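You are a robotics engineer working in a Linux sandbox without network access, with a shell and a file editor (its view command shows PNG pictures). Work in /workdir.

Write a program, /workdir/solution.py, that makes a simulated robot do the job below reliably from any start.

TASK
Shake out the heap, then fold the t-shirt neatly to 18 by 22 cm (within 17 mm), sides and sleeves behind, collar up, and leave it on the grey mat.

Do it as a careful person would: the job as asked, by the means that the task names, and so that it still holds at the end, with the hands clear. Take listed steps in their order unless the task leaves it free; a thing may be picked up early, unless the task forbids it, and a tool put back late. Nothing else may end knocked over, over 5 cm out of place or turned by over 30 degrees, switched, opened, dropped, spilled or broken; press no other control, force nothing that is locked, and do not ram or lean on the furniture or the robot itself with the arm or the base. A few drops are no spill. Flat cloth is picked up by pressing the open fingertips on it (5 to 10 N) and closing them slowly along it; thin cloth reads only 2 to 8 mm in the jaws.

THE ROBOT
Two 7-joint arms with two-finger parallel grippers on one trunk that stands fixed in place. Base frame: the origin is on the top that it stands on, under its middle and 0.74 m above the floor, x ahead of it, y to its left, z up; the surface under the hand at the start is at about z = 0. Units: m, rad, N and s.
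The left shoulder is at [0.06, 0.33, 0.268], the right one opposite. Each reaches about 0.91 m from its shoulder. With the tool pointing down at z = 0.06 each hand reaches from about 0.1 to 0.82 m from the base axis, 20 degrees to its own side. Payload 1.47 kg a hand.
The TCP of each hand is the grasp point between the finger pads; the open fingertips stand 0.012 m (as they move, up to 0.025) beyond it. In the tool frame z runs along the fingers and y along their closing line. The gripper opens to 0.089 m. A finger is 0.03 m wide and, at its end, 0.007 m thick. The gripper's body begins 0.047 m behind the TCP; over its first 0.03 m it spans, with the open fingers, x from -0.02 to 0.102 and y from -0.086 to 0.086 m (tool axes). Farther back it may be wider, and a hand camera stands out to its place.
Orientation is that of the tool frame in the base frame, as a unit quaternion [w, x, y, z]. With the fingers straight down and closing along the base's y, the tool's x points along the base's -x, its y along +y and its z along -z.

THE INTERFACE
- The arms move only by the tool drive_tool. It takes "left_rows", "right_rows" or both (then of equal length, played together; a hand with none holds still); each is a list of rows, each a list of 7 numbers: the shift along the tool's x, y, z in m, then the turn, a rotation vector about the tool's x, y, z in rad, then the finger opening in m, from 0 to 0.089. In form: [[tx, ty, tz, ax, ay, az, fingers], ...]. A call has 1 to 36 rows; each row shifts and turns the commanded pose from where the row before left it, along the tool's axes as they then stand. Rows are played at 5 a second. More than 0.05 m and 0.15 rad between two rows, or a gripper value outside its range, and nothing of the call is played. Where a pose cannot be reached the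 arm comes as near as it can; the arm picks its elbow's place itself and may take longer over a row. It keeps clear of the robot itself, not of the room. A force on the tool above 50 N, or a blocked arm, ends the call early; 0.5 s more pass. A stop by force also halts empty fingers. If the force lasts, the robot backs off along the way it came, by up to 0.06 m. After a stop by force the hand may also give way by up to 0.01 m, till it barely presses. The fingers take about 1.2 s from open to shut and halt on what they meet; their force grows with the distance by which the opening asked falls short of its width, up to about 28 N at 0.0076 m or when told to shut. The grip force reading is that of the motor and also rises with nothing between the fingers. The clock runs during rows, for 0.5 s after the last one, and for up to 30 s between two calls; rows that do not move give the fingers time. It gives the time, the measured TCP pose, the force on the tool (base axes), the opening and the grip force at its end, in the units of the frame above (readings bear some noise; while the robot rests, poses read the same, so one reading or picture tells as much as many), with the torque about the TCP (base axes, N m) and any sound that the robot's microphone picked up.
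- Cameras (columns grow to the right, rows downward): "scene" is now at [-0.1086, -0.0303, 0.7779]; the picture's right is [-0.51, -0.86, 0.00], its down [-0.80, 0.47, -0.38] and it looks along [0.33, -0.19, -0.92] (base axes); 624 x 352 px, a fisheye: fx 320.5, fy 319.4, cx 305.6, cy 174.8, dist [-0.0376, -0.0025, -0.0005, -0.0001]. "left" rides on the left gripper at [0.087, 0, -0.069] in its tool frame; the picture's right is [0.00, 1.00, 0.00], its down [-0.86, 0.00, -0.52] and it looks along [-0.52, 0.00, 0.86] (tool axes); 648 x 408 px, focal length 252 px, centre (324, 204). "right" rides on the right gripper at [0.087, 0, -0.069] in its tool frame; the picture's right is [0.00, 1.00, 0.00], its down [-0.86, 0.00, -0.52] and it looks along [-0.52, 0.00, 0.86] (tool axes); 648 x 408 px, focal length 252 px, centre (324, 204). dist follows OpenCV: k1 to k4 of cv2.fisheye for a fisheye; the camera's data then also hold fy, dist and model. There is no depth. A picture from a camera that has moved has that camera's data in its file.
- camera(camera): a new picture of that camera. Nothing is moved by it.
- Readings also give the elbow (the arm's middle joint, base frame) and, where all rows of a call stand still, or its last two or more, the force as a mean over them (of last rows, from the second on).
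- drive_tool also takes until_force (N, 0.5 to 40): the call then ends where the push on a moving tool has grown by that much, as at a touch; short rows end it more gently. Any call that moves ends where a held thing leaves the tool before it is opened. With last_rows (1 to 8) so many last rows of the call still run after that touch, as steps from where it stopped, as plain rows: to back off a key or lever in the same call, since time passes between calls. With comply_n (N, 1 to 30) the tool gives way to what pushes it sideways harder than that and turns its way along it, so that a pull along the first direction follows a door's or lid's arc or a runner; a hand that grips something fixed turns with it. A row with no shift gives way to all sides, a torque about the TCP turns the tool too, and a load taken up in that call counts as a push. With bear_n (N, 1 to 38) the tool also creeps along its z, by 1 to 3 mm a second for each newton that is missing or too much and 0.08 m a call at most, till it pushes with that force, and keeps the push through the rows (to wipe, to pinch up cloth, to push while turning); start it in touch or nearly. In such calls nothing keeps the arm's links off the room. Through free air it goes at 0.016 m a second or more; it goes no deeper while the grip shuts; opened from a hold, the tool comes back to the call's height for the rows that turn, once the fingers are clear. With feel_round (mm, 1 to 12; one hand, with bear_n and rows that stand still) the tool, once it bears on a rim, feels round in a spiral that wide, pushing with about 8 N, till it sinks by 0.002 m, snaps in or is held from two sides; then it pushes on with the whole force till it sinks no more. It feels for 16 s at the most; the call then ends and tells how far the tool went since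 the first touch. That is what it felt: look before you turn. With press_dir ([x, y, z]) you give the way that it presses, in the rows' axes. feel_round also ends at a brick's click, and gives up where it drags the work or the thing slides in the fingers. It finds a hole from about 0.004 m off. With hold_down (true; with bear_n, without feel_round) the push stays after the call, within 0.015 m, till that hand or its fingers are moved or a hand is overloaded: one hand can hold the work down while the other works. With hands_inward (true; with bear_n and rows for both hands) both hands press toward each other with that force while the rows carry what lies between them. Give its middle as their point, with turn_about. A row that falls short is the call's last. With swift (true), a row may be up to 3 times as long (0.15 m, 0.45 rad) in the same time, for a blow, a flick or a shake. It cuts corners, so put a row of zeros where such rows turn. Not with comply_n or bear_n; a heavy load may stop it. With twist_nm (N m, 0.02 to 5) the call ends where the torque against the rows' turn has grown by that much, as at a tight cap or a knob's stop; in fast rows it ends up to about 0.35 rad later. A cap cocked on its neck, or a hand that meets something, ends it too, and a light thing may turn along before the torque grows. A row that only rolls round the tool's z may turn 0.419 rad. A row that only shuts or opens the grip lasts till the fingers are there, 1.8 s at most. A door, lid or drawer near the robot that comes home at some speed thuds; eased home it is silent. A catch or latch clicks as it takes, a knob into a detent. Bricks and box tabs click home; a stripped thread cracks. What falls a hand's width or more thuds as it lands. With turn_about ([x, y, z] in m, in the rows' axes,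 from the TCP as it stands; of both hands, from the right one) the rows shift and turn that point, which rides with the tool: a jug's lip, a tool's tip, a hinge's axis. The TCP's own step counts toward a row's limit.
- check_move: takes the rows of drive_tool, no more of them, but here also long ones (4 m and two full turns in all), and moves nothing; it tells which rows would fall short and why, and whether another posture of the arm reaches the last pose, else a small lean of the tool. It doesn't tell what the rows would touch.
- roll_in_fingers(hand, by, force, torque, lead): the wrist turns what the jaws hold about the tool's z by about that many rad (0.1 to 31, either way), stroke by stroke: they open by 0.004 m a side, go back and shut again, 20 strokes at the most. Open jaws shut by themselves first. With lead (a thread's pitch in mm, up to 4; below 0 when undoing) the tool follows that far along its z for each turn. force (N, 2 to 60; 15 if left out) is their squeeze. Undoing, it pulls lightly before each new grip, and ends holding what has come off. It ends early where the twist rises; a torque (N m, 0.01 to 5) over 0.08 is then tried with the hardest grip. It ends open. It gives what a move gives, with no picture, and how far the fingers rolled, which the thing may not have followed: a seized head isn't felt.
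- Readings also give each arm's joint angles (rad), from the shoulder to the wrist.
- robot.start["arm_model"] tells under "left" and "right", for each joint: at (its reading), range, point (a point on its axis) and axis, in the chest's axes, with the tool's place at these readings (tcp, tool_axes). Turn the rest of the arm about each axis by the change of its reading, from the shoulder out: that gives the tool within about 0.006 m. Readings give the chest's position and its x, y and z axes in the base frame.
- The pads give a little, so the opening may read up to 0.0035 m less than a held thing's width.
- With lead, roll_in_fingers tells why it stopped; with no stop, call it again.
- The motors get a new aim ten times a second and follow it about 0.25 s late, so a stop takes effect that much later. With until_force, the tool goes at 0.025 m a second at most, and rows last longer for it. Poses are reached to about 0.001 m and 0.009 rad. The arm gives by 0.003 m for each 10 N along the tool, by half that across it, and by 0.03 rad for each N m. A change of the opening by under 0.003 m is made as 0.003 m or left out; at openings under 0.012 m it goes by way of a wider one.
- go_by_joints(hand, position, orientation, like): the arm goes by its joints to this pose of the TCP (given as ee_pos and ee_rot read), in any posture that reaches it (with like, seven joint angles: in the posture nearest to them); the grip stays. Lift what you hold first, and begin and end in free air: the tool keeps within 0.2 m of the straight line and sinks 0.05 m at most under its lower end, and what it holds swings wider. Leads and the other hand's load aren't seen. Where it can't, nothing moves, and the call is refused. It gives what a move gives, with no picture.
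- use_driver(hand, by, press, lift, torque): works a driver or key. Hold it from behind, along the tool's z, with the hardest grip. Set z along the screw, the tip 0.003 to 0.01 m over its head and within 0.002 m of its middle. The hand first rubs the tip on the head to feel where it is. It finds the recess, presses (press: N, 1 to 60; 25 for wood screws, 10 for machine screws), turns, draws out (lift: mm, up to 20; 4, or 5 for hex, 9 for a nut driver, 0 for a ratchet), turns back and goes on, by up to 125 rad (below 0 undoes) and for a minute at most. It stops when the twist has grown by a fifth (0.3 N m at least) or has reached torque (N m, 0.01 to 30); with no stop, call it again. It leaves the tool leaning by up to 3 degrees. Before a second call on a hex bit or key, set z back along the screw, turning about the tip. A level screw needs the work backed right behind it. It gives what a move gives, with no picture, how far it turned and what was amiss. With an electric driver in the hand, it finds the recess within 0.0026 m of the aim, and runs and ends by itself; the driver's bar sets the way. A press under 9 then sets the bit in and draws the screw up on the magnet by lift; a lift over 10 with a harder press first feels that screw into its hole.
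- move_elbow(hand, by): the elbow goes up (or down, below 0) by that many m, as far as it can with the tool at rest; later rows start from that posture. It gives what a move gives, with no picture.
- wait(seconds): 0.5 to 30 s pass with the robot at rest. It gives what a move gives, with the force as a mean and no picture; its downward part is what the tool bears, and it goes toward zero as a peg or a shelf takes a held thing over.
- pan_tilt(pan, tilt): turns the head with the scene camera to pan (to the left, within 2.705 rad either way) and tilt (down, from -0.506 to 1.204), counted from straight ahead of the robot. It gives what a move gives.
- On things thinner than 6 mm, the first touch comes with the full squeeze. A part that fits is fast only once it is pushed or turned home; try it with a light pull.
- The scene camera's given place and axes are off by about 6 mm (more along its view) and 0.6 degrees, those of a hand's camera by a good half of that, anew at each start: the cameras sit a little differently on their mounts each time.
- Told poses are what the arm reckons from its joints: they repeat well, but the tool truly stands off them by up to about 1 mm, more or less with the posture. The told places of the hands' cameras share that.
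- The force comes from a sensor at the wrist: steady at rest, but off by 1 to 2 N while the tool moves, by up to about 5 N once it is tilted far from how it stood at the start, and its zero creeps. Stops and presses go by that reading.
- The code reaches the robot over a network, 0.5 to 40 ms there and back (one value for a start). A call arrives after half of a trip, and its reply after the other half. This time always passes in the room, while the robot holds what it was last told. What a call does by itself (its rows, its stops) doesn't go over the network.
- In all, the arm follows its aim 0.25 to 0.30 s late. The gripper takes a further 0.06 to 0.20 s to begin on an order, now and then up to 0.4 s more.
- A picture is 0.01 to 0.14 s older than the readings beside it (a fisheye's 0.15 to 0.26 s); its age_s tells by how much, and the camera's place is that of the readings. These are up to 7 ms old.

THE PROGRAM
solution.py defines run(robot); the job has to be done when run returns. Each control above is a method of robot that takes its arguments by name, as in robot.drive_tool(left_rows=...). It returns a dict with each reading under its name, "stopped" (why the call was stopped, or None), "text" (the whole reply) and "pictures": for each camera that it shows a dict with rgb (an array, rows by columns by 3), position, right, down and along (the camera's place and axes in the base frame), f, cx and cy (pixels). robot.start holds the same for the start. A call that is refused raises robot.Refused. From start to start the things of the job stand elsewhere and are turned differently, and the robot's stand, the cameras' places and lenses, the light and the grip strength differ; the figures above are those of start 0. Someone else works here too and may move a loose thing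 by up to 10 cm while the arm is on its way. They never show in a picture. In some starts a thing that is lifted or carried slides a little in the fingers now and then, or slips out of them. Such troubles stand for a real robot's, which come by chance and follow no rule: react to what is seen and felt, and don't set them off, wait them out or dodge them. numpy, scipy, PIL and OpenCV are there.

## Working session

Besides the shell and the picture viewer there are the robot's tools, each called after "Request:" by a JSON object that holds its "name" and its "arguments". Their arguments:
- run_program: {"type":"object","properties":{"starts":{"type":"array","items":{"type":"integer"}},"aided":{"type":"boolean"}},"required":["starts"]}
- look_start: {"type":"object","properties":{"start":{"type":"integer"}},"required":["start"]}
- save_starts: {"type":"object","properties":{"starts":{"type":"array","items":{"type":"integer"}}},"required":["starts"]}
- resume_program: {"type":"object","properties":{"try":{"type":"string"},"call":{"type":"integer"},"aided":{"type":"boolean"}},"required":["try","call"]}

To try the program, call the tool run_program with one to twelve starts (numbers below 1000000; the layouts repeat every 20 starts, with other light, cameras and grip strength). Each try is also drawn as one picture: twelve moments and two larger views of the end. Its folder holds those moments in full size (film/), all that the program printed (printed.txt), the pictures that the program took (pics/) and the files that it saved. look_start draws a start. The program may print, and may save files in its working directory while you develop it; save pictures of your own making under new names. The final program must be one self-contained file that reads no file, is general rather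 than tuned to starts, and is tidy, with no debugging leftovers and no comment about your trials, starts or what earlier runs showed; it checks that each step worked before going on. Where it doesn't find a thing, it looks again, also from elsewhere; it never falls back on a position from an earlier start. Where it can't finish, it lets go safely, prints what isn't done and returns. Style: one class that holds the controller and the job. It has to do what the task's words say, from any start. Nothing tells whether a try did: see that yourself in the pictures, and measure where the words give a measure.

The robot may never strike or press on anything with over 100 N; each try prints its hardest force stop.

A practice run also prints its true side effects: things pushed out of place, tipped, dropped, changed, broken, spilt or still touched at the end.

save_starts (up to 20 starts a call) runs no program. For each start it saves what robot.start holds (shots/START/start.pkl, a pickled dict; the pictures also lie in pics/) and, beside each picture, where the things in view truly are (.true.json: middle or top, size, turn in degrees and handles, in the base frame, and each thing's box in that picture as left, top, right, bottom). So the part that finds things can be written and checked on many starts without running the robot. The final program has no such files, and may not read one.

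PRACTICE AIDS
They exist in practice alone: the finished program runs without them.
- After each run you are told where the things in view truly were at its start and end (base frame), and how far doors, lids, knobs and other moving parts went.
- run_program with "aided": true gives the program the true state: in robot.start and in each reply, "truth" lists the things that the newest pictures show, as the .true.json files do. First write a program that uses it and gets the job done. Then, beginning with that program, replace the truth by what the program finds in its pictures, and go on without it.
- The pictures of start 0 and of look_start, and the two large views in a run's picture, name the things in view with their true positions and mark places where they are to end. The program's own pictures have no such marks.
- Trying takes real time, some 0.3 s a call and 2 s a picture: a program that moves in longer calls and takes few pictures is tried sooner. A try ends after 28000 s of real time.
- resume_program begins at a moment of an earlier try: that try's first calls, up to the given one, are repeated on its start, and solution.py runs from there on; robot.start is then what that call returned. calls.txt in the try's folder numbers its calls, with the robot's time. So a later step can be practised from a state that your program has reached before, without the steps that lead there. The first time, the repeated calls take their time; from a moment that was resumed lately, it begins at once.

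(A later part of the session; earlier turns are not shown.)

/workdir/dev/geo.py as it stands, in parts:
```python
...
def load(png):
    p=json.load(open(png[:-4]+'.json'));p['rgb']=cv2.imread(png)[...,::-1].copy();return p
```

```bash
cd /workdir; python3 -c "
import cv2,numpy as np,json
ims=[]
for i in range(20):
  for c in ['left','right']:
    T=[t for t in json.load(open(f'shots/{i}/pics/000_{c}.true.json'))['things'] if 'shirt' in t['name'] and 'box' in t]
    if T:
        b=T[0]['box']
        if b[1]>2 and b[0]>2 and b[2]<645:
            im=cv2.imread(f'shots/{i}/pics/000_{c}.png');im=cv2.copyMakeBorder(im,120,120,120,120,0)
            x,y=(b[0]+b[2])//2+120,(b[1]+b[3])//2+120
            im=cv2.resize(im[y-120:y+120,x-120:x+120],None,fx=2,fy=2,interpolation=cv2.INTER_CUBIC);cv2.putText(im,str(i)+c,(5,25),0,1,(0,255,0),2);ims.append(im)
print(len(ims));ims=(ims+[ims[0]*0]*12)[:12]
cv2.imwrite('pics/heap.png',np.vstack([np.hstack(ims[j*4:j*4+4]) for j in range(3)]))
"
```

```text
9
```

View /workdir/pics/heap.png

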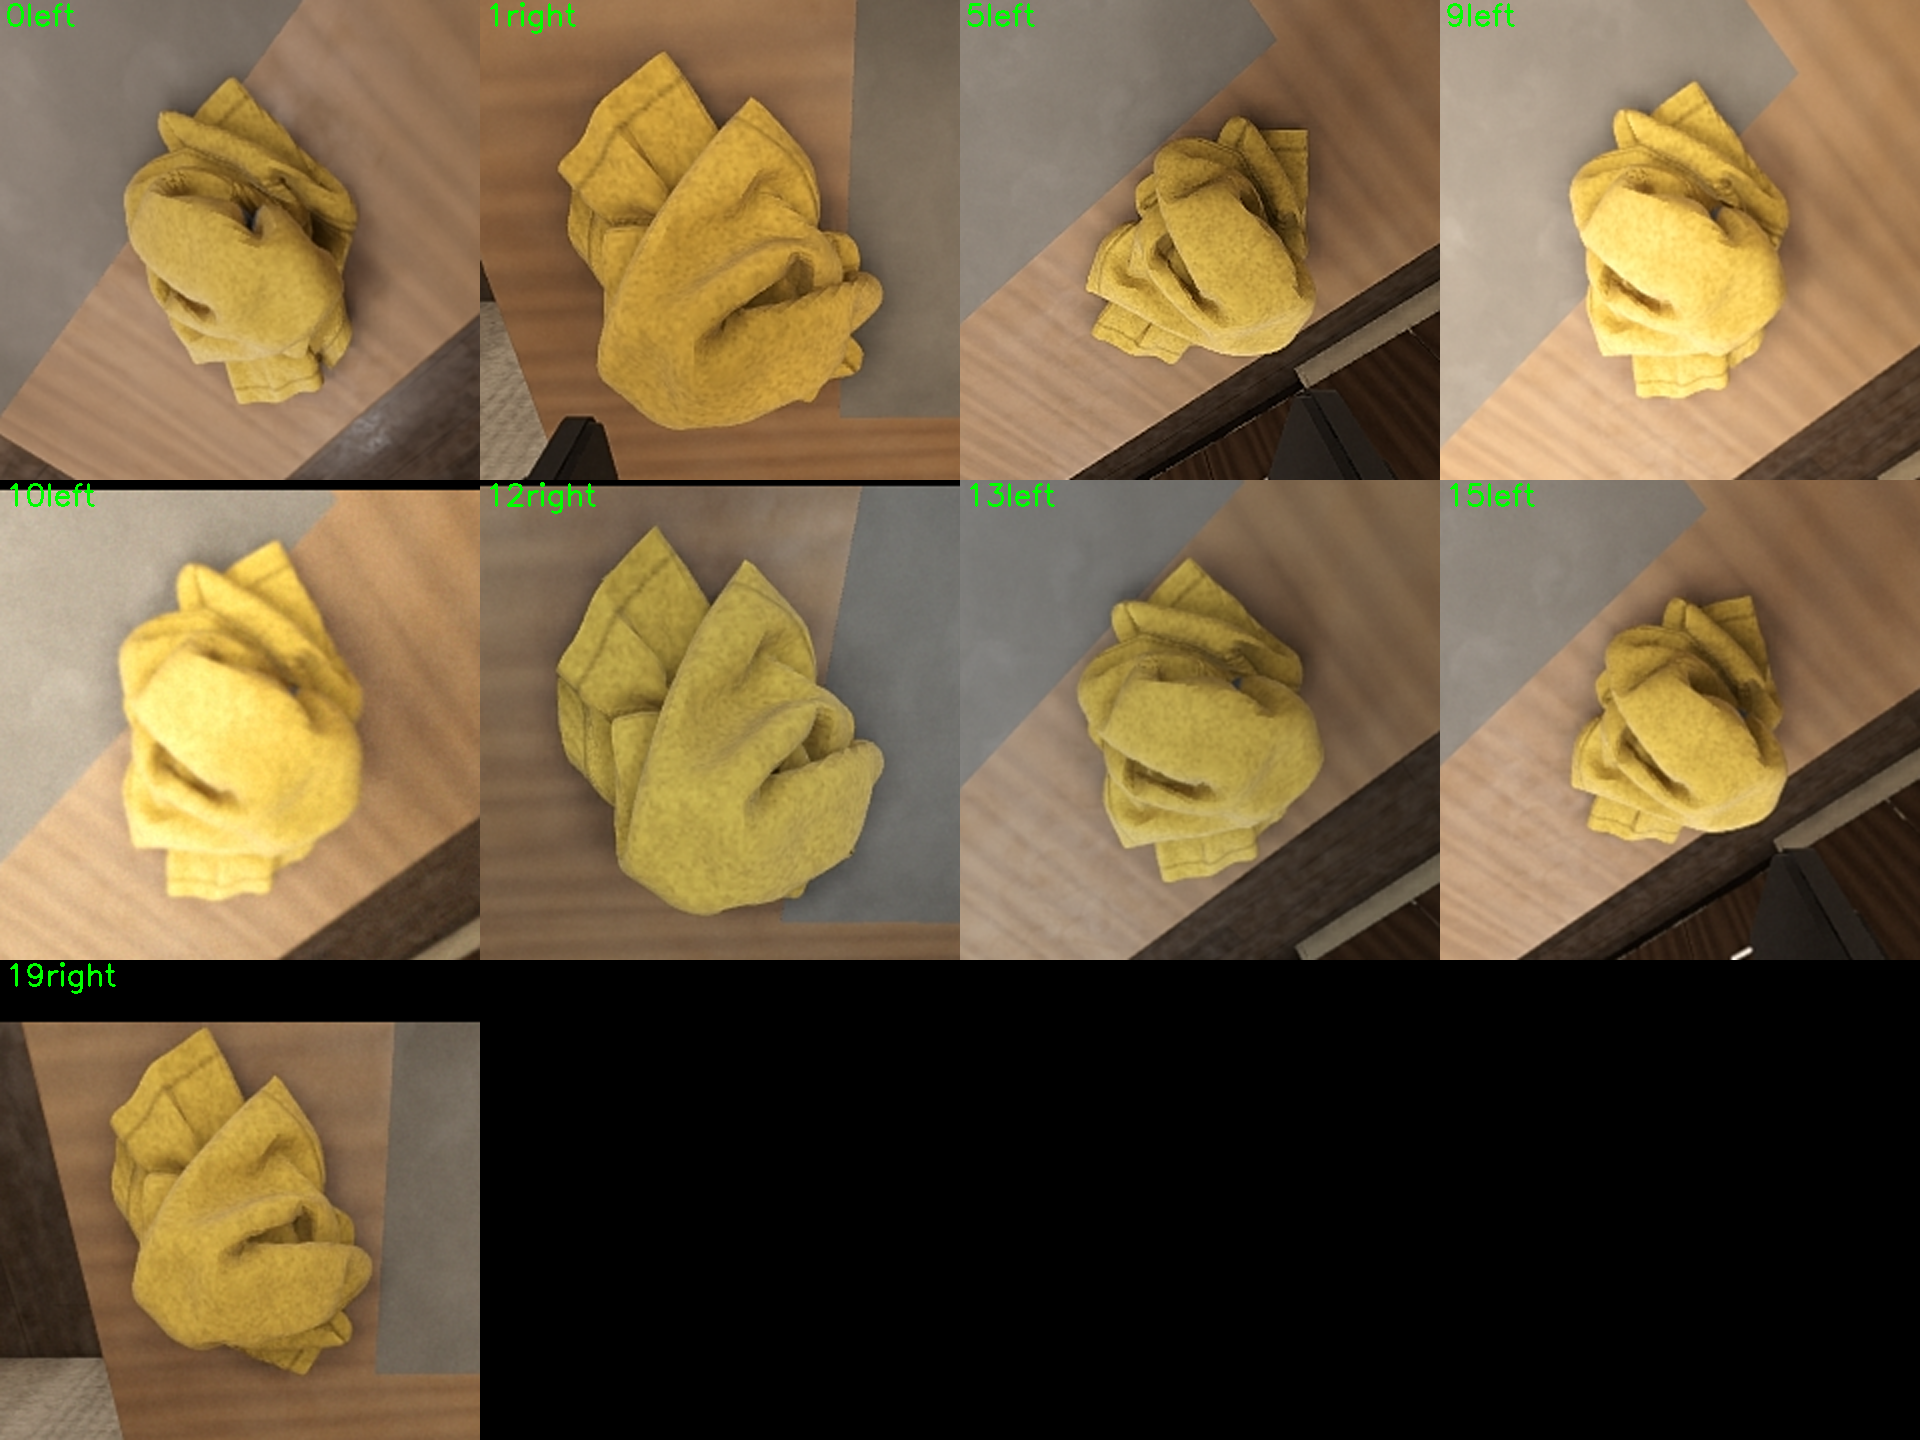

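```bash
cd /workdir; cat > dev/lib0.py <<'E'
import numpy as np, cv2, time
from scipy.spatial.transform import Rotation as Rot
np.set_printoptions(precision=3,suppress=True,linewidth=160)
OPEN=0.089
def down(yaw,tilt=0.0):
    """tool x (camera side) points along yaw; tilt>0 leans the fingers toward +yaw direction"""
    x=np.array([np.cos(yaw),np.sin(yaw),0]);z=np.array([0,0,-1.]);y=np.cross(z,x)
    return np.column_stack([x*np.cos(tilt)-z*np.sin(tilt),y,z*np.cos(tilt)+x*np.sin(tilt)])
def frame(z,x):
    z=np.array(z,float);z/=np.linalg.norm(z);x=np.array(x,float);x-=z*(x@z);x/=np.linalg.norm(x)
    return np.column_stack([x,np.cross(z,x),z])
class B:
    def __init__(s,robot):
        s.r=robot;s.last=robot.start;s.grip={h:(OPEN if robot.start[h+'_opening']>.08 else (0 if robot.start[h+'_opening']<.015 else robot.start[h+'_opening'])) for h in('left','right')};s.t0=time.time()
    def call(s,name,**k):
        t=time.time()
        o=getattr(s.r,name)(**k)
        if 'left_ee_pos' in o: s.last=o
        if o.get('stopped'): print('  STOPPED',o['stopped'])
        return o
    def pos(s,h): return np.array(s.last[h+'_ee_pos'])
    def rot(s,h):
        w,x,y,z=s.last[h+'_ee_rot'];return Rot.from_quat([x,y,z,w]).as_matrix()
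    def show(s,tag=''):
        l=s.last
        print(tag,'t=%.1f real=%.0f'%(l['time'],time.time()-s.t0))
        for h in('left','right'): print('   ',h,s.pos(h),'op',l[h+'_opening'],'gf',l[h+'_grasp_force'],'F',l[h+'_ft_force'],'q',np.array(l[h+'_joint angles']))
        for t in l.get('truth',[]) if isinstance(l.get('truth',[]),list) else [l['truth']]:
            if 'shirt' in str(t): print('    ',t)
    def rows(s,h,poses):
        p,R=s.pos(h),s.rot(h);out=[]
        for q,Q,g in poses:
            out.append([*map(float,R.T@(q-p)),*map(float,Rot.from_matrix(R.T@Q).as_rotvec()),float(g)]);p,R=q,Q
        return out
    def play(s,paths,**k):
        n=len(next(iter(paths.values())))
        rows={h:s.rows(h,P) for h,P in paths.items()}
        for i in range(0,n,36):
            o=s.call('drive_tool',**{h+'_rows':r[i:i+36] for h,r in rows.items()},**k)
            if o.get('stopped'): break
        for h,P in paths.items(): s.grip[h]=P[-1][2]
        return o
    def path(s,goals,step=.045,turn=.14):
        """goals: hand -> list of (p,R,g)"""
        cur={h:(s.pos(h),s.rot(h),s.grip[h]) for h in goals};P={h:[] for h in goals}
        for i in range(len(next(iter(goals.values())))):
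            n=1;seg={}
            for h in goals:
                p,R,g=goals[h][i];p0,R0,g0=cur[h]
                p=p0 if p is None else np.array(p,float);R=R0 if R is None else R;g=g0 if g is None else g
                w=Rot.from_matrix(R0.T@R).as_rotvec();seg[h]=(p0,R0,p,w,g)
                n=max(n,int(np.ceil(np.linalg.norm(p-p0)/step)),int(np.ceil(np.linalg.norm(w)/turn)));cur[h]=(p,R,g)
            for h,(p0,R0,p,w,g) in seg.items():
                P[h]+=[(p0+(p-p0)*j/n,R0@Rot.from_rotvec(w*j/n).as_matrix(),g) for j in range(1,n+1)]
        return P
    def go(s,h,p=None,R=None,g=None,step=.045,turn=.14,**k):
        return s.play(s.path({h:[(p,R,g)]},step,turn),**k)
    def goj(s,h,p,R,like=None):
        x,y,z,w=Rot.from_matrix(R).as_quat()
        k={} if like is None else {'like':[float(a) for a in like]}
        return s.call('go_by_joints',hand=h,position=[float(a) for a in p],orientation=[w,x,y,z],**k)
    def cam(s,c):
        o=s.call('camera',camera=c);return o['pictures'][c]
E
cat > dev/e1.py <<'E'
def run(robot):
    b=B(robot);b.show('start')
    t=[t for t in robot.start['truth'] if 'shirt' in t['name']][0];c=np.array(t['centre'])
    o=b.go('right',[c[0],c[1],.2]);print(o['text'],list(o['pictures']));b.show('above')
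    o=b.go('right',[c[0],c[1],.06]);b.show('down')
    o=b.go('right',g=0);b.show('shut')
    o=b.go('right',[c[0],c[1],.55]);b.show('up')
    b.goj('left',[.3,.4,.35],frame([.2,-1,0],[0,0,1]));b.show('left')
    b.goj('right',[.4,-.05,.55],down(0));b.show('over')
    o=b.call('pan_tilt',pan=0,tilt=.8);print(o['text'],list(o['pictures']))
    b.cam('scene');b.cam('left');b.show('pics')
    o=b.call('check_move',left_rows=[[0,0,.1,0,0,0,.08],[0,0,.9,0,0,0,.08]]);print(o)
E
cat dev/lib0.py dev/e1.py > solution.py
```

```text
(no output)
```

Request:
{"name": "run_program", "arguments": {"starts": [7], "aided": true}}

```text
start 7: the program ran to its end; ended at 14 s after 10 calls; force stops 0; side effects: tee is still touched; picture: runs/003_start7/film.png
truly, at the start (base frame, m): grey mat top [0.195, 0.02, 0.0], turned -90.0 degrees; yellow t-shirt middle [0.333, -0.463, 0.032], its own corners (two of the hem, then the upper outer ends) [[0.347, -0.384, 0.001], [0.337, -0.457, 0.001], [0.224, -0.485, 0.001], [0.42, -0.429, 0.001]], the middle of its top edge [0.289, -0.538, 0.005], 21% lying open
truly, at the end (base frame, m): grey mat top [0.195, 0.02, 0.0], turned -90.0 degrees; yellow t-shirt middle [0.407, -0.057, 0.468], its own corners (two of the hem, then the upper outer ends) [[0.406, -0.092, 0.398], [0.399, -0.061, 0.454], [0.493, -0.036, 0.4], [0.358, -0.092, 0.307]], the middle of its top edge [0.433, -0.029, 0.39], 12% lying open; tea towel middle [0.296, 0.433, 0.017], its own corners [[0.334, 0.561, 0.001], [0.306, 0.468, 0.001], [0.186, 0.341, 0.001], [0.399, 0.377, 0.001]], 30% lying open
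08]], 'lies_open': 0.11, 'neck': [0.433, -0.032, 0.39]}
time: 13.8
left_ee_pos: [0.3004, 0.3998, 0.3498]
left_ee_rot: [0.449, 0.546, -0.449, 0.546]
left_ft_force: [-1.6, -0.6, -0.9]
left_wrist_torque: [-0.15, -0.03, 0.25]
left_opening: 0.0888
left_grasp_force: 0.1
left_joint angles: [-0.438, -0.134, -0.656, 2.361, 0.864, 2.18, -2.447]
left_elbow: [0.048, 0.3599, 0.564]
right_ee_pos: [0.4002, -0.05, 0.55]
right_ee_rot: [0.001, 1.0, -0.001, 0.0]
right_ft_force: [0.0, 0.1, -0.8]
right_wrist_torque: [-0.01, 0.0, -0.13]
right_opening: 0.0118
right_grasp_force: 23.9
right_joint angles: [0.536, 0.278, 0.255, 0.684, -0.087, 2.187, 0.733]
right_elbow: [0.164, -0.253, 0.5361]
chest position: [0.0001, 0.0, 0.2679]
chest axes: [[1.0, 0.0, 0.0], [0.0, 1.0, 0.0], [0.0, 0.0, 1.0]]
head pan, tilt: [0.0, 0.799] []
pics t=13.8 real=132
    left [0.3  0.4  0.35] op 0.0888 gf 0.1 F [-1.6, -0.6, -0.9] q [-0.438 -0.134 -0.656  2.361  0.864  2.18  -2.447]
    right [ 0.4  -0.05  0.55] op 0.0118 gf 23.9 F [0.0, 0.1, -0.8] q [ 0.536  0.278  0.255  0.684 -0.087  2.187  0.733]
     {'name': 'yellow t-shirt', 'centre': [0.407, -0.057, 0.468], 'corners': [[0.39, -0.135, 0.387], [0.506, -0.064, 0.479], [0.484, -0.006, 0.416], [0.341, -0.029, 0.538]], 'top_z': 0.57, 'own_corners': [[0.406, -0.091, 0.398], [0.399, -0.061, 0.454], [0.493, -0.035, 0.4], [0.36, -0.091, 0.307]], 'lies_open': 0.12, 'neck': [0.433, -0.029, 0.39]}
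{'stopped': None, 'text': 'left hand would fall short: row 2 (row 2: the arm is stretched; short by 0.115 m and 0.0 rad; no clear posture reaches the last pose from here)', 'left hand would fall short': 'row 2 (row 2: the arm is stretched; short by 0.115 m and 0.0 rad; no clear posture reaches the last pose from here)', 'truth': [{'name': 'grey mat', 'top': [0.195, 0.02, 0.0], 'size': [0.86, 0.54], 'yaw': -90.0}, {'name': 'yellow t-shirt', 'centre': [0.407, -0.057, 0.468], 'corners': [[0.389, -0.136, 0.387], [0.506, -0.064, 0.479], [0.485, -0.007, 0.415], [0.341, -0.029, 0.538]], 'top_z': 0.57, 'own_corners': [[0.406, -0.091, 0.398], [0.399, -0.061, 0.454], [0.493, -0.036, 0.4], [0.358, -0.092, 0.307]], 'lies_open': 0.11, 'neck': [0.433, -0.029, 0.39]}, {'name': 'tea towel', 'centre': [0.296, 0.433, 0.017], 'corners': [[0.335, 0.299, 0.014], [0.334, 0.561, 0.001], [0.263, 0.56, 0.011], [0.186, 0.341, 0.001]], 'top_z': 0.061, 'own_corners': [[0.334, 0.561, 0.001], [0.306, 0.468, 0.001], [0.186, 0.341, 0.001], [0.399, 0.377, 0.001]], 'lies_open': 0.3}], 'pictures': {}}
```

```bash
cd /workdir/runs/003_start7; ls -R . | head -60; cat calls.txt | cut -c1-200; grep -v "^ *{" printed.txt | head -70 | cut -c1-250
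```

```text
.:
calls.txt
film
film.png
pics
printed.txt
solution.py

./film:
00_0s.png
01_0s.png
02_5s.png
03_5s.png
04_5s.png
05_13s.png
06_13s.png
07_14s.png
08_14s.png
09_14s.png
10_14s.png
11_14s.png

./pics:
000_left.json
000_left.png
000_right.json
000_right.png
000_scene.json
000_scene.png
010_scene.json
010_scene.png
011_left.json
011_left.png
1 1.2 s drive_tool
2 2.5 s drive_tool
3 5.3 s drive_tool
4 8.1 s drive_tool
5 9.9 s go_by_joints
6 12.7 s go_by_joints
7 13.8 s pan_tilt
8 13.8 s camera
9 13.9 s camera
10 13.9 s check_move
start t=0.0 real=0
    left [ 0.463 -0.014  0.273] op 0.0888 gf 0.0 F [0.0, 0.0, 0.0] q [ 0.527  0.18   0.197  1.696 -0.038  1.269 -2.409]
    right [ 0.426 -0.471  0.267] op 0.0888 gf 0.1 F [0.0, 0.0, 0.0] q [-1.258 -0.414  0.771  2.211  0.3    1.25   2.512]
time: 1.2
left_ee_pos: [0.4626, -0.0136, 0.2727]
left_ee_rot: [0.0, 0.001, 1.0, 0.0]
left_ft_force: [-0.4, 0.1, 0.0]
left_wrist_torque: [-0.02, -0.05, 0.0]
left_opening: 0.0888
left_grasp_force: 0.0
left_joint angles: [0.527, 0.18, 0.197, 1.695, -0.038, 1.269, -2.409]
left_elbow: [0.1441, 0.269, 0.547]
right_ee_pos: [0.3324, -0.463, 0.2003]
right_ee_rot: [0.001, -0.001, 1.0, 0.0]
right_ft_force: [-0.1, 0.0, 0.0]
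right_wrist_torque: [0.02, -0.02, 0.0]
right_opening: 0.0888
right_grasp_force: 0.1
right_joint angles: [-1.134, -0.682, 0.607, 2.615, 0.407, 1.147, 2.327]
right_elbow: [0.0228, -0.1799, 0.523]
right joints allow a turn about the tool's z of: [1.571, -6.283]
chest position: [0.0001, 0.0, 0.2679]
chest axes: [[1.0, 0.0, 0.0], [0.0, 1.0, 0.0], [0.0, 0.0, 1.0]]
head pan, tilt: [-0.155, 0.935] []
above t=1.2 real=2
    left [ 0.463 -0.014  0.273] op 0.0888 gf 0.0 F [-0.4, 0.1, 0.0] q [ 0.527  0.18   0.197  1.695 -0.038  1.269 -2.409]
    right [ 0.332 -0.463  0.2  ] op 0.0888 gf 0.1 F [-0.1, 0.0, 0.0] q [-1.134 -0.682  0.607  2.615  0.407  1.147  2.327]
down t=2.5 real=8
    left [ 0.463 -0.013  0.273] op 0.0888 gf 0.1 F [0.1, 0.0, 0.2] q [ 0.527  0.18   0.197  1.696 -0.038  1.269 -2.409]
    right [ 0.333 -0.463  0.059] op 0.0888 gf 0.2 F [-0.1, 0.2, 0.4] q [-1.215 -0.291  0.845  2.817  0.414  0.564  2.391]
shut t=5.3 real=38
    left [ 0.463 -0.013  0.273] op 0.0888 gf 0.0 F [-0.1, -0.2, -0.1] q [ 0.527  0.18   0.199  1.696 -0.038  1.269 -2.409]
    right [ 0.333 -0.463  0.06 ] op 0.0133 gf 27.5 F [0.1, -0.1, 1.0] q [-1.211 -0.295  0.841  2.819  0.415  0.56   2.388]
up t=8.1 real=72
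    left [ 0.463 -0.014  0.273] op 0.0888 gf 0.1 F [-0.1, 0.1, 0.1] q [ 0.527  0.18   0.199  1.696 -0.038  1.269 -2.409]
    right [ 0.334 -0.464  0.548] op 0.0133 gf 26.2 F [0.1, -0.3, -0.9] q [-1.22  -0.356  0.482  1.363  0.187  2.091  2.466]
left t=9.9 real=87
    left [0.3  0.4  0.35] op 0.0888 gf 0.0 F [-1.4, -0.5, -0.6] q [-0.44  -0.136 -0.654  2.361  0.862  2.178 -2.447]
    right [ 0.334 -0.464  0.549] op 0.0133 gf 26.7 F [0.0, 0.2, -0.6] q [-1.22  -0.358  0.482  1.361  0.187  2.091  2.468]
over t=12.7 real=118
    left [0.3  0.4  0.35] op 0.0888 gf 0.0 F [-1.4, -0.6, -0.4] q [-0.438 -0.134 -0.656  2.361  0.864  2.182 -2.447]
    right [ 0.4   -0.049  0.55 ] op 0.0118 gf 23.7 F [-0.4, 0.0, -0.1] q [ 0.539  0.283  0.255  0.675 -0.087  2.19   0.737]
time: 13.8
left_ee_pos: [0.3004, 0.3998, 0.3498]
left_ee_rot: [0.449, 0.546, -0.449, 0.546]
left_ft_force: [-1.6, -0.6, -0.9]
left_wrist_torque: [-0.15, -0.03, 0.25]
left_opening: 0.0888
left_grasp_force: 0.1
left_joint angles: [-0.438, -0.134, -0.656, 2.361, 0.864, 2.18, -2.447]
left_elbow: [0.048, 0.3599, 0.564]
right_ee_pos: [0.4002, -0.05, 0.55]
right_ee_rot: [0.001, 1.0, -0.001, 0.0]
right_ft_force: [0.0, 0.1, -0.8]
right_wrist_torque: [-0.01, 0.0, -0.13]
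right_opening: 0.0118
right_grasp_force: 23.9
right_joint angles: [0.536, 0.278, 0.255, 0.684, -0.087, 2.187, 0.733]
right_elbow: [0.164, -0.253, 0.5361]
chest position: [0.0001, 0.0, 0.2679]
chest axes: [[1.0, 0.0, 0.0], [0.0, 1.0, 0.0], [0.0, 0.0, 1.0]]
head pan, tilt: [0.0, 0.799] []
pics t=13.8 real=132
    left [0.3  0.4  0.35] op 0.0888 gf 0.1 F [-1.6, -0.6, -0.9] q [-0.438 -0.134 -0.656  2.361  0.864  2.18  -2.447]
    right [ 0.4  -0.05  0.55] op 0.0118 gf 23.9 F [0.0, 0.1, -0.8] q [ 0.536  0.278  0.255  0.684 -0.087  2.187  0.733]
```

View /workdir/runs/003_start7/film.png

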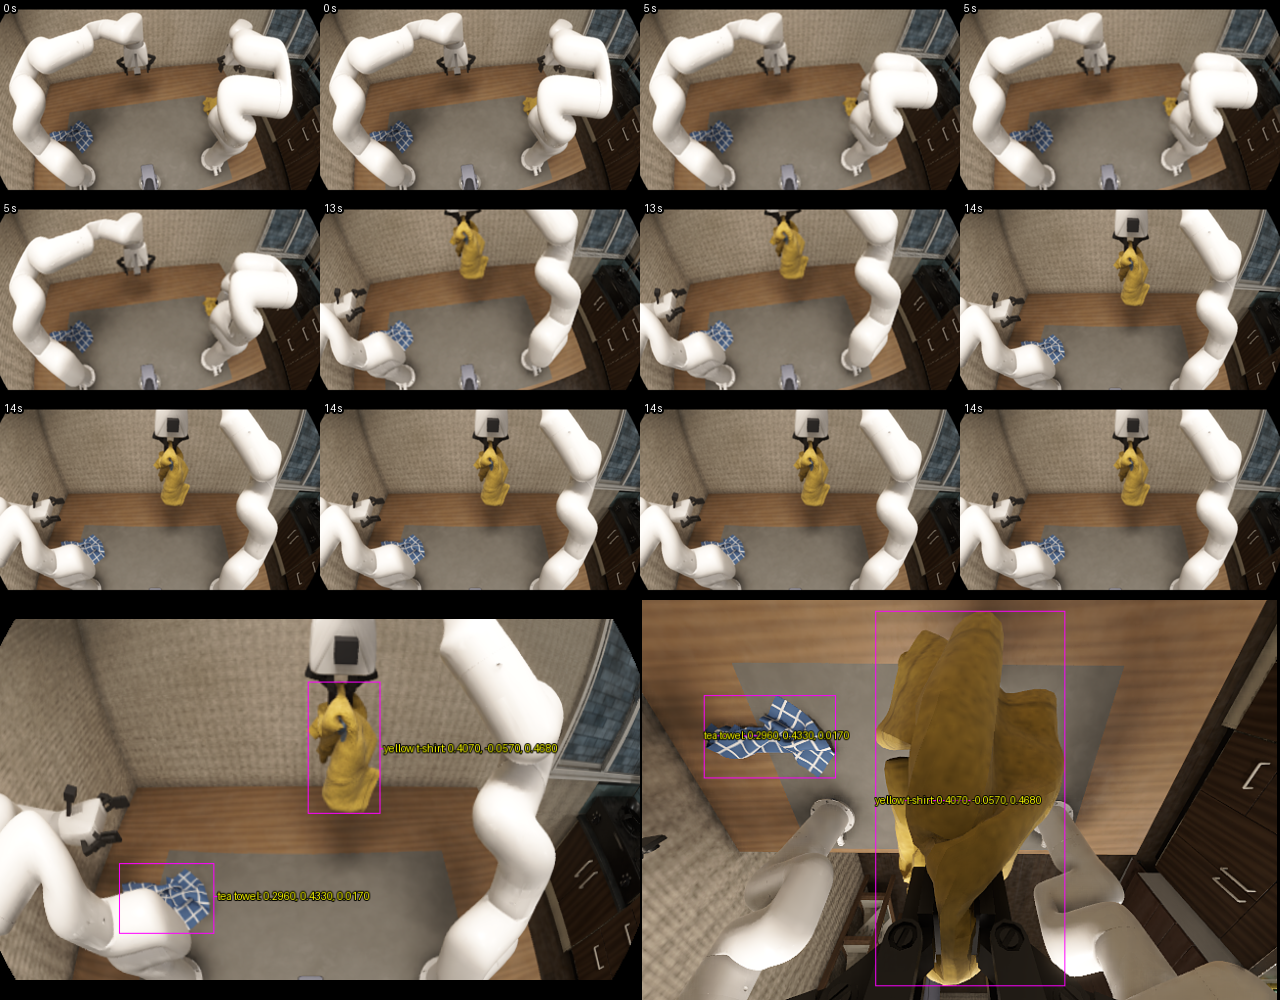

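View /workdir/runs/003_start7/pics/011_left.png

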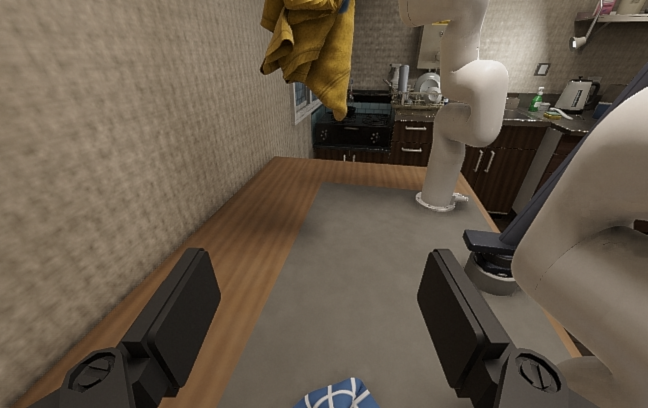

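View /workdir/runs/003_start7/pics/010_scene.png

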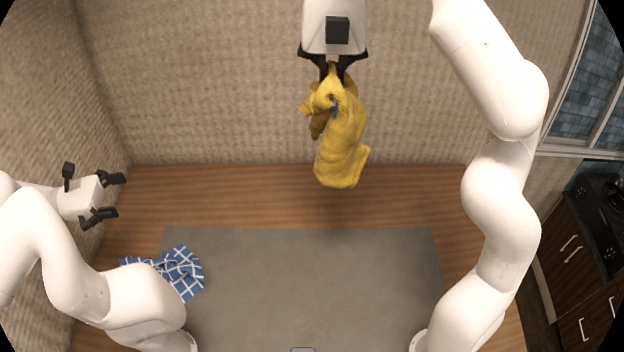

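```bash
cd /workdir; cat > dev/kin.py <<'E'
import numpy as np
from scipy.spatial.transform import Rotation as Rot
class Arm:
    def __init__(s,m,chest):
        s.at=np.array(m['at']);s.rng=np.array(m['range']);s.pt=np.array(m['point'])+chest;s.ax=np.array(m['axis'])
        s.ax/=np.linalg.norm(s.ax,axis=1)[:,None];s.tcp=np.array(m['tcp'])+chest;s.R=np.array(m['tool_axes']).T
    def fk(s,q):
        R=np.eye(3);t=np.zeros(3);P=[];A=[]
        Rs=Rot.from_rotvec(s.ax*(q-s.at)[:,None]).as_matrix()
        for i in range(7):
            P.append(R@s.pt[i]+t);A.append(R@s.ax[i])
            t=t+R@(s.pt[i]-Rs[i]@s.pt[i]);R=R@Rs[i]
        return R@s.tcp+t,R@s.R,np.array(P),np.array(A)
    def ik(s,p,R,q0,pref=None,it=60):
        q=np.array(q0,float)
        for k in range(it):
            a,Ra,P,A=s.fk(q)
            e=np.r_[p-a,.3*Rot.from_matrix(R@Ra.T).as_rotvec()]
            if np.linalg.norm(e)<1e-3 and (pref is None or k>it//2):break
            J=np.vstack([np.cross(A,a-P).T,.3*A.T]);Ji=J.T@np.linalg.inv(J@J.T+1e-3*np.eye(6))
            d=Ji@e
            if pref is not None and k<it//2:
                g=np.zeros(7);g[2]=-.5*q[2];d+=(np.eye(7)-np.linalg.pinv(J)@J)@g
            d*=min(1,.4/(np.abs(d).max()+1e-9));q=np.clip(q+d,s.rng[:,0]+.03,s.rng[:,1]-.03)
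        return q,np.linalg.norm(e)
E
cd dev; cat > t.py <<'E'
from kin import *;from lib0 import down,frame
import pickle
d=pickle.load(open('../shots/7/start.pkl','rb'))
A={h:Arm(d['arm_model'][h],np.array(d['chest position'])) for h in('left','right')}
print(A['right'].fk(np.array([0.536, 0.278, 0.255, 0.684, -0.087, 2.187, 0.733]))[:2])
for z in (.01,.3,.5,.6,.7,.8):
    print('z',z)
    for x in (.6,.5,.4,.3,.2,.1):
        s=''
        for y in np.arange(.6,-.61,-.1):
            a=np.arctan2(y+.33,x-.06)
            q,e=A['right'].ik(np.array([x,y,z]),down(a),[a,0,0,1.2,0,1.2,0])
            s+=' o' if e<2e-3 else ' .'
        print(x,s)
E
python3 t.py
```

```text
(array([ 0.4 , -0.05,  0.55]), array([[ 1.   , -0.002,  0.001],
       [-0.002, -1.   , -0.002],
       [ 0.001,  0.002, -1.   ]]))
z 0.01
0.6  . . . . . o o o o o o o o
0.5  . . . . o o o o o o o o o
0.4  . . . o o o o o o o o o o
0.3  . . . o o o o o o o o o o
0.2  . . . o o o o o . . . o o
0.1  . . . o o o o o . . . . o
z 0.3
0.6  . . . . . . o o o o o o o
0.5  . . . . . o o o o o o o o
0.4  . . . . o o o o o o o o o
0.3  . . . . o o o o o o o o o
0.2  . . . o o o o o o o o o o
0.1  . . . o o o o o o o o o o
z 0.5
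0.6  . . . . . . . . . . . . .
0.5  . . . . . . . o o o o o o
0.4  . . . . . . o o o o o o o
0.3  . . . . . o o o o o o o o
0.2  . . . . . o o o o o o o o
0.1  . . . . . o o o o o o o o
z 0.6
0.6  . . . . . . . . . . . . .
0.5  . . . . . . . . . . . . .
0.4  . . . . . . . . o o o . .
0.3  . . . . . . . o o o o o o
0.2  . . . . . . o o o o o o o
0.1  . . . . . . o o o o o o o
z 0.7
0.6  . . . . . . . . . . . . .
0.5  . . . . . . . . . . . . .
0.4  . . . . . . . . . . . . .
0.3  . . . . . . . . . . . . .
0.2  . . . . . . . . . . . . .
0.1  . . . . . . . . . . . . .
z 0.8
0.6  . . . . . . . . . . . . .
0.5  . . . . . . . . . . . . .
0.4  . . . . . . . . . . . . .
0.3  . . . . . . . . . . . . .
0.2  . . . . . . . . . . . . .
0.1  . . . . . . . . . . . . .
```

```bash
cd /workdir; cat > dev/lib1.py <<'E'
class C(B):
    def __init__(s,robot,arms=None):
        super().__init__(robot)
        s.arm={h:Arm(ARM[h],np.array([0,0,.268])) for h in('left','right')}
    def tee(s):
        T=[t for t in s.last.get('truth',[]) if 'shirt' in t['name']]
        return T[0] if T else None
    def own(s): return np.array(s.tee()['own_corners'])
    def sol(s,h,p,R):
        sh=np.array([.06,.33 if h=='left' else -.33]);a=np.arctan2(p[1]-sh[1],p[0]-sh[0]);best=None
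        for j7 in(0,-1.6,1.6):
            q,e=s.arm[h].ik(np.array(p,float),R,[a,0,0,1.2,0,1.2,j7],pref=1)
            c=e*1000+.2*np.abs(q[[2,4,6]]).sum()
            if best is None or c<best[0]:best=(c,q,e)
        if best[2]>3e-3:print('  IK poor',h,p,best[2])
        return best[1]
    def jump(s,h,p,R):
        try: return s.goj(h,p,R,s.sol(h,p,R))
        except s.r.Refused as e: print('  refused',e);return s.go(h,p,R)
    def pinch(s,goals,w=.05,force=6):
        s.play(s.path({h:[([p[0],p[1],.034],R,w)] for h,(p,R) in goals.items()}));s.show('low')
        rows=[[0,0,0,0,0,0,w]]*4+[[0,0,0,0,0,0,float(g)] for g in np.linspace(w,0,7)[1:]]+[[0,0,0,0,0,0,0.]]*2
        o=s.call('drive_tool',**{h+'_rows':rows for h in goals},bear_n=force)
        for h in goals:s.grip[h]=0.
        s.show('pinched')
E
python3 - <<'E'
import pickle
d=pickle.load(open('shots/7/start.pkl','rb'))
open('dev/armdata.py','w').write('ARM='+repr(d['arm_model'])+'\n')
E
cat > dev/e2.py <<'E'
def inward(b,k,d=.02):
    o=b.own();c=np.array(b.tee()['centre']);v=(c-o[k])[:2];v/=np.linalg.norm(v)
    return o[k][:2]+d*v,np.arctan2(v[1],v[0])
def near(a,ref):
    return ref+(a-ref+np.pi/2)%np.pi-np.pi/2
def lay(b,w):
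    RL,RR=down(-np.pi/2+.0),down(np.pi/2)
    mk=lambda L:{'left':[([x,w/2,z],RL,0) for x,z in L],'right':[([x,-w/2,z],RR,0) for x,z in L]}
    b.play(b.path(mk([(.36,.5)])));b.cam('scene');b.show('stretched')
    b.play(b.path(mk([(.36,.38),(.36,.5),(.36,.38),(.36,.5)]),step=.13),swift=True);b.cam('scene');b.show('shaken')
    b.play(b.path(mk([(.56,.4),(.58,.3),(.42,.12),(.17,.04)])));b.cam('scene');b.show('laid')
    b.play(b.path({h:[(None,None,.05)] for h in('left','right')}))
    b.play(b.path({'left':[([.17,w/2,.15],None,.05),([.35,.4,.35],down(0),OPEN)],'right':[([.17,-w/2,.15],None,.05),([.35,-.4,.35],down(0),OPEN)]}))
    b.call('pan_tilt',pan=0,tilt=1.0);b.cam('scene')
    b.jump('right',[.32,0,.4],down(0,.54));b.cam('right');b.show('end')
def take(b,h,k):
    sg=1 if h=='left' else -1
    R=frame([.5,-sg*.87,0],[0,0,1])
    b.cam('scene');p=b.own()[k]
    b.jump(h,p-.2*R[:,2]+[0,0,.02],R);b.go(h,g=OPEN);b.cam(h);b.cam('scene');b.show('before take');p=b.own()[k]
    b.go(h,p+[0,0,.02]+.005*R[:,2],R);b.cam(h);b.cam('scene')
    b.go(h,g=0);b.cam('scene');b.show('taken')
def run(robot):
    b=C(robot);b.show('start');c=np.array(b.tee()['centre'])
    mode={-463:0,-485:1,-377:2}[int(round(c[1]*1000))]
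    b.call('pan_tilt',pan=0,tilt=.8)
    if mode==2:
        p,a=inward(b,2);q,a2=inward(b,3)
        if p[1]>q[1]:p,a,q,a2=q,a2,p,a
        b.jump('right',[*p,.18],down(near(a,0)));b.pinch({'right':(p,None)});b.cam('right')
        b.go('right',[*p,.15]);b.jump('left',[.35,.35,.3],down(0))
        b.go('right',[.35,-.3,.25]);b.cam('scene');b.show('a')
        b.go('right',[.3,-.1,.2]);b.cam('scene');b.show('b')
        b.go('right',[.3,.15,.06]);b.cam('scene');b.show('c')
        b.go('right',g=.05);b.go('right',[.3,.15,.2]);b.jump('right',[.32,-.1,.4],down(0,.54));b.cam('right');b.show('end')
        return
    p,a=inward(b,2+mode)
    b.jump('right',[*p,.18],down(near(a,0)));b.cam('right')
    b.pinch({'right':(p,None)});b.cam('right')
    b.jump('left',[.3,.35,.3],down(-.8))
    b.go('right',[*p,.5]);b.cam('scene');b.show('lifted')
    b.go('right',[.4,-.05,.7],frame([.8,.5,-.3],[0,0,1]));b.cam('scene');b.show('hung')
    if mode==0:
        take(b,'left',3)
        w=.45
    else:
        k=int(np.argmin(b.own()[:2,2]));take(b,'left',k)
        b.play(b.path({'left':[([.38,.12,.55],frame([.7,-.4,-.6],[0,0,1]),0)],'right':[([.38,-.2,.55],frame([.7,.4,-.6],[0,0,1]),0)]}));b.cam('scene');b.show('both')
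        b.go('right',g=OPEN)
        b.play(b.path({'left':[([.4,.05,.7],frame([.8,-.5,-.3],[0,0,1]),0)],'right':[([.3,-.3,.5],None,OPEN)]}));b.cam('scene');b.show('hung2')
        take(b,'right',1-k);w=.28
    lay(b,w)
E
cat dev/lib0.py dev/kin.py dev/armdata.py dev/lib1.py dev/e2.py > solution.py
```

```text
(no output)
```

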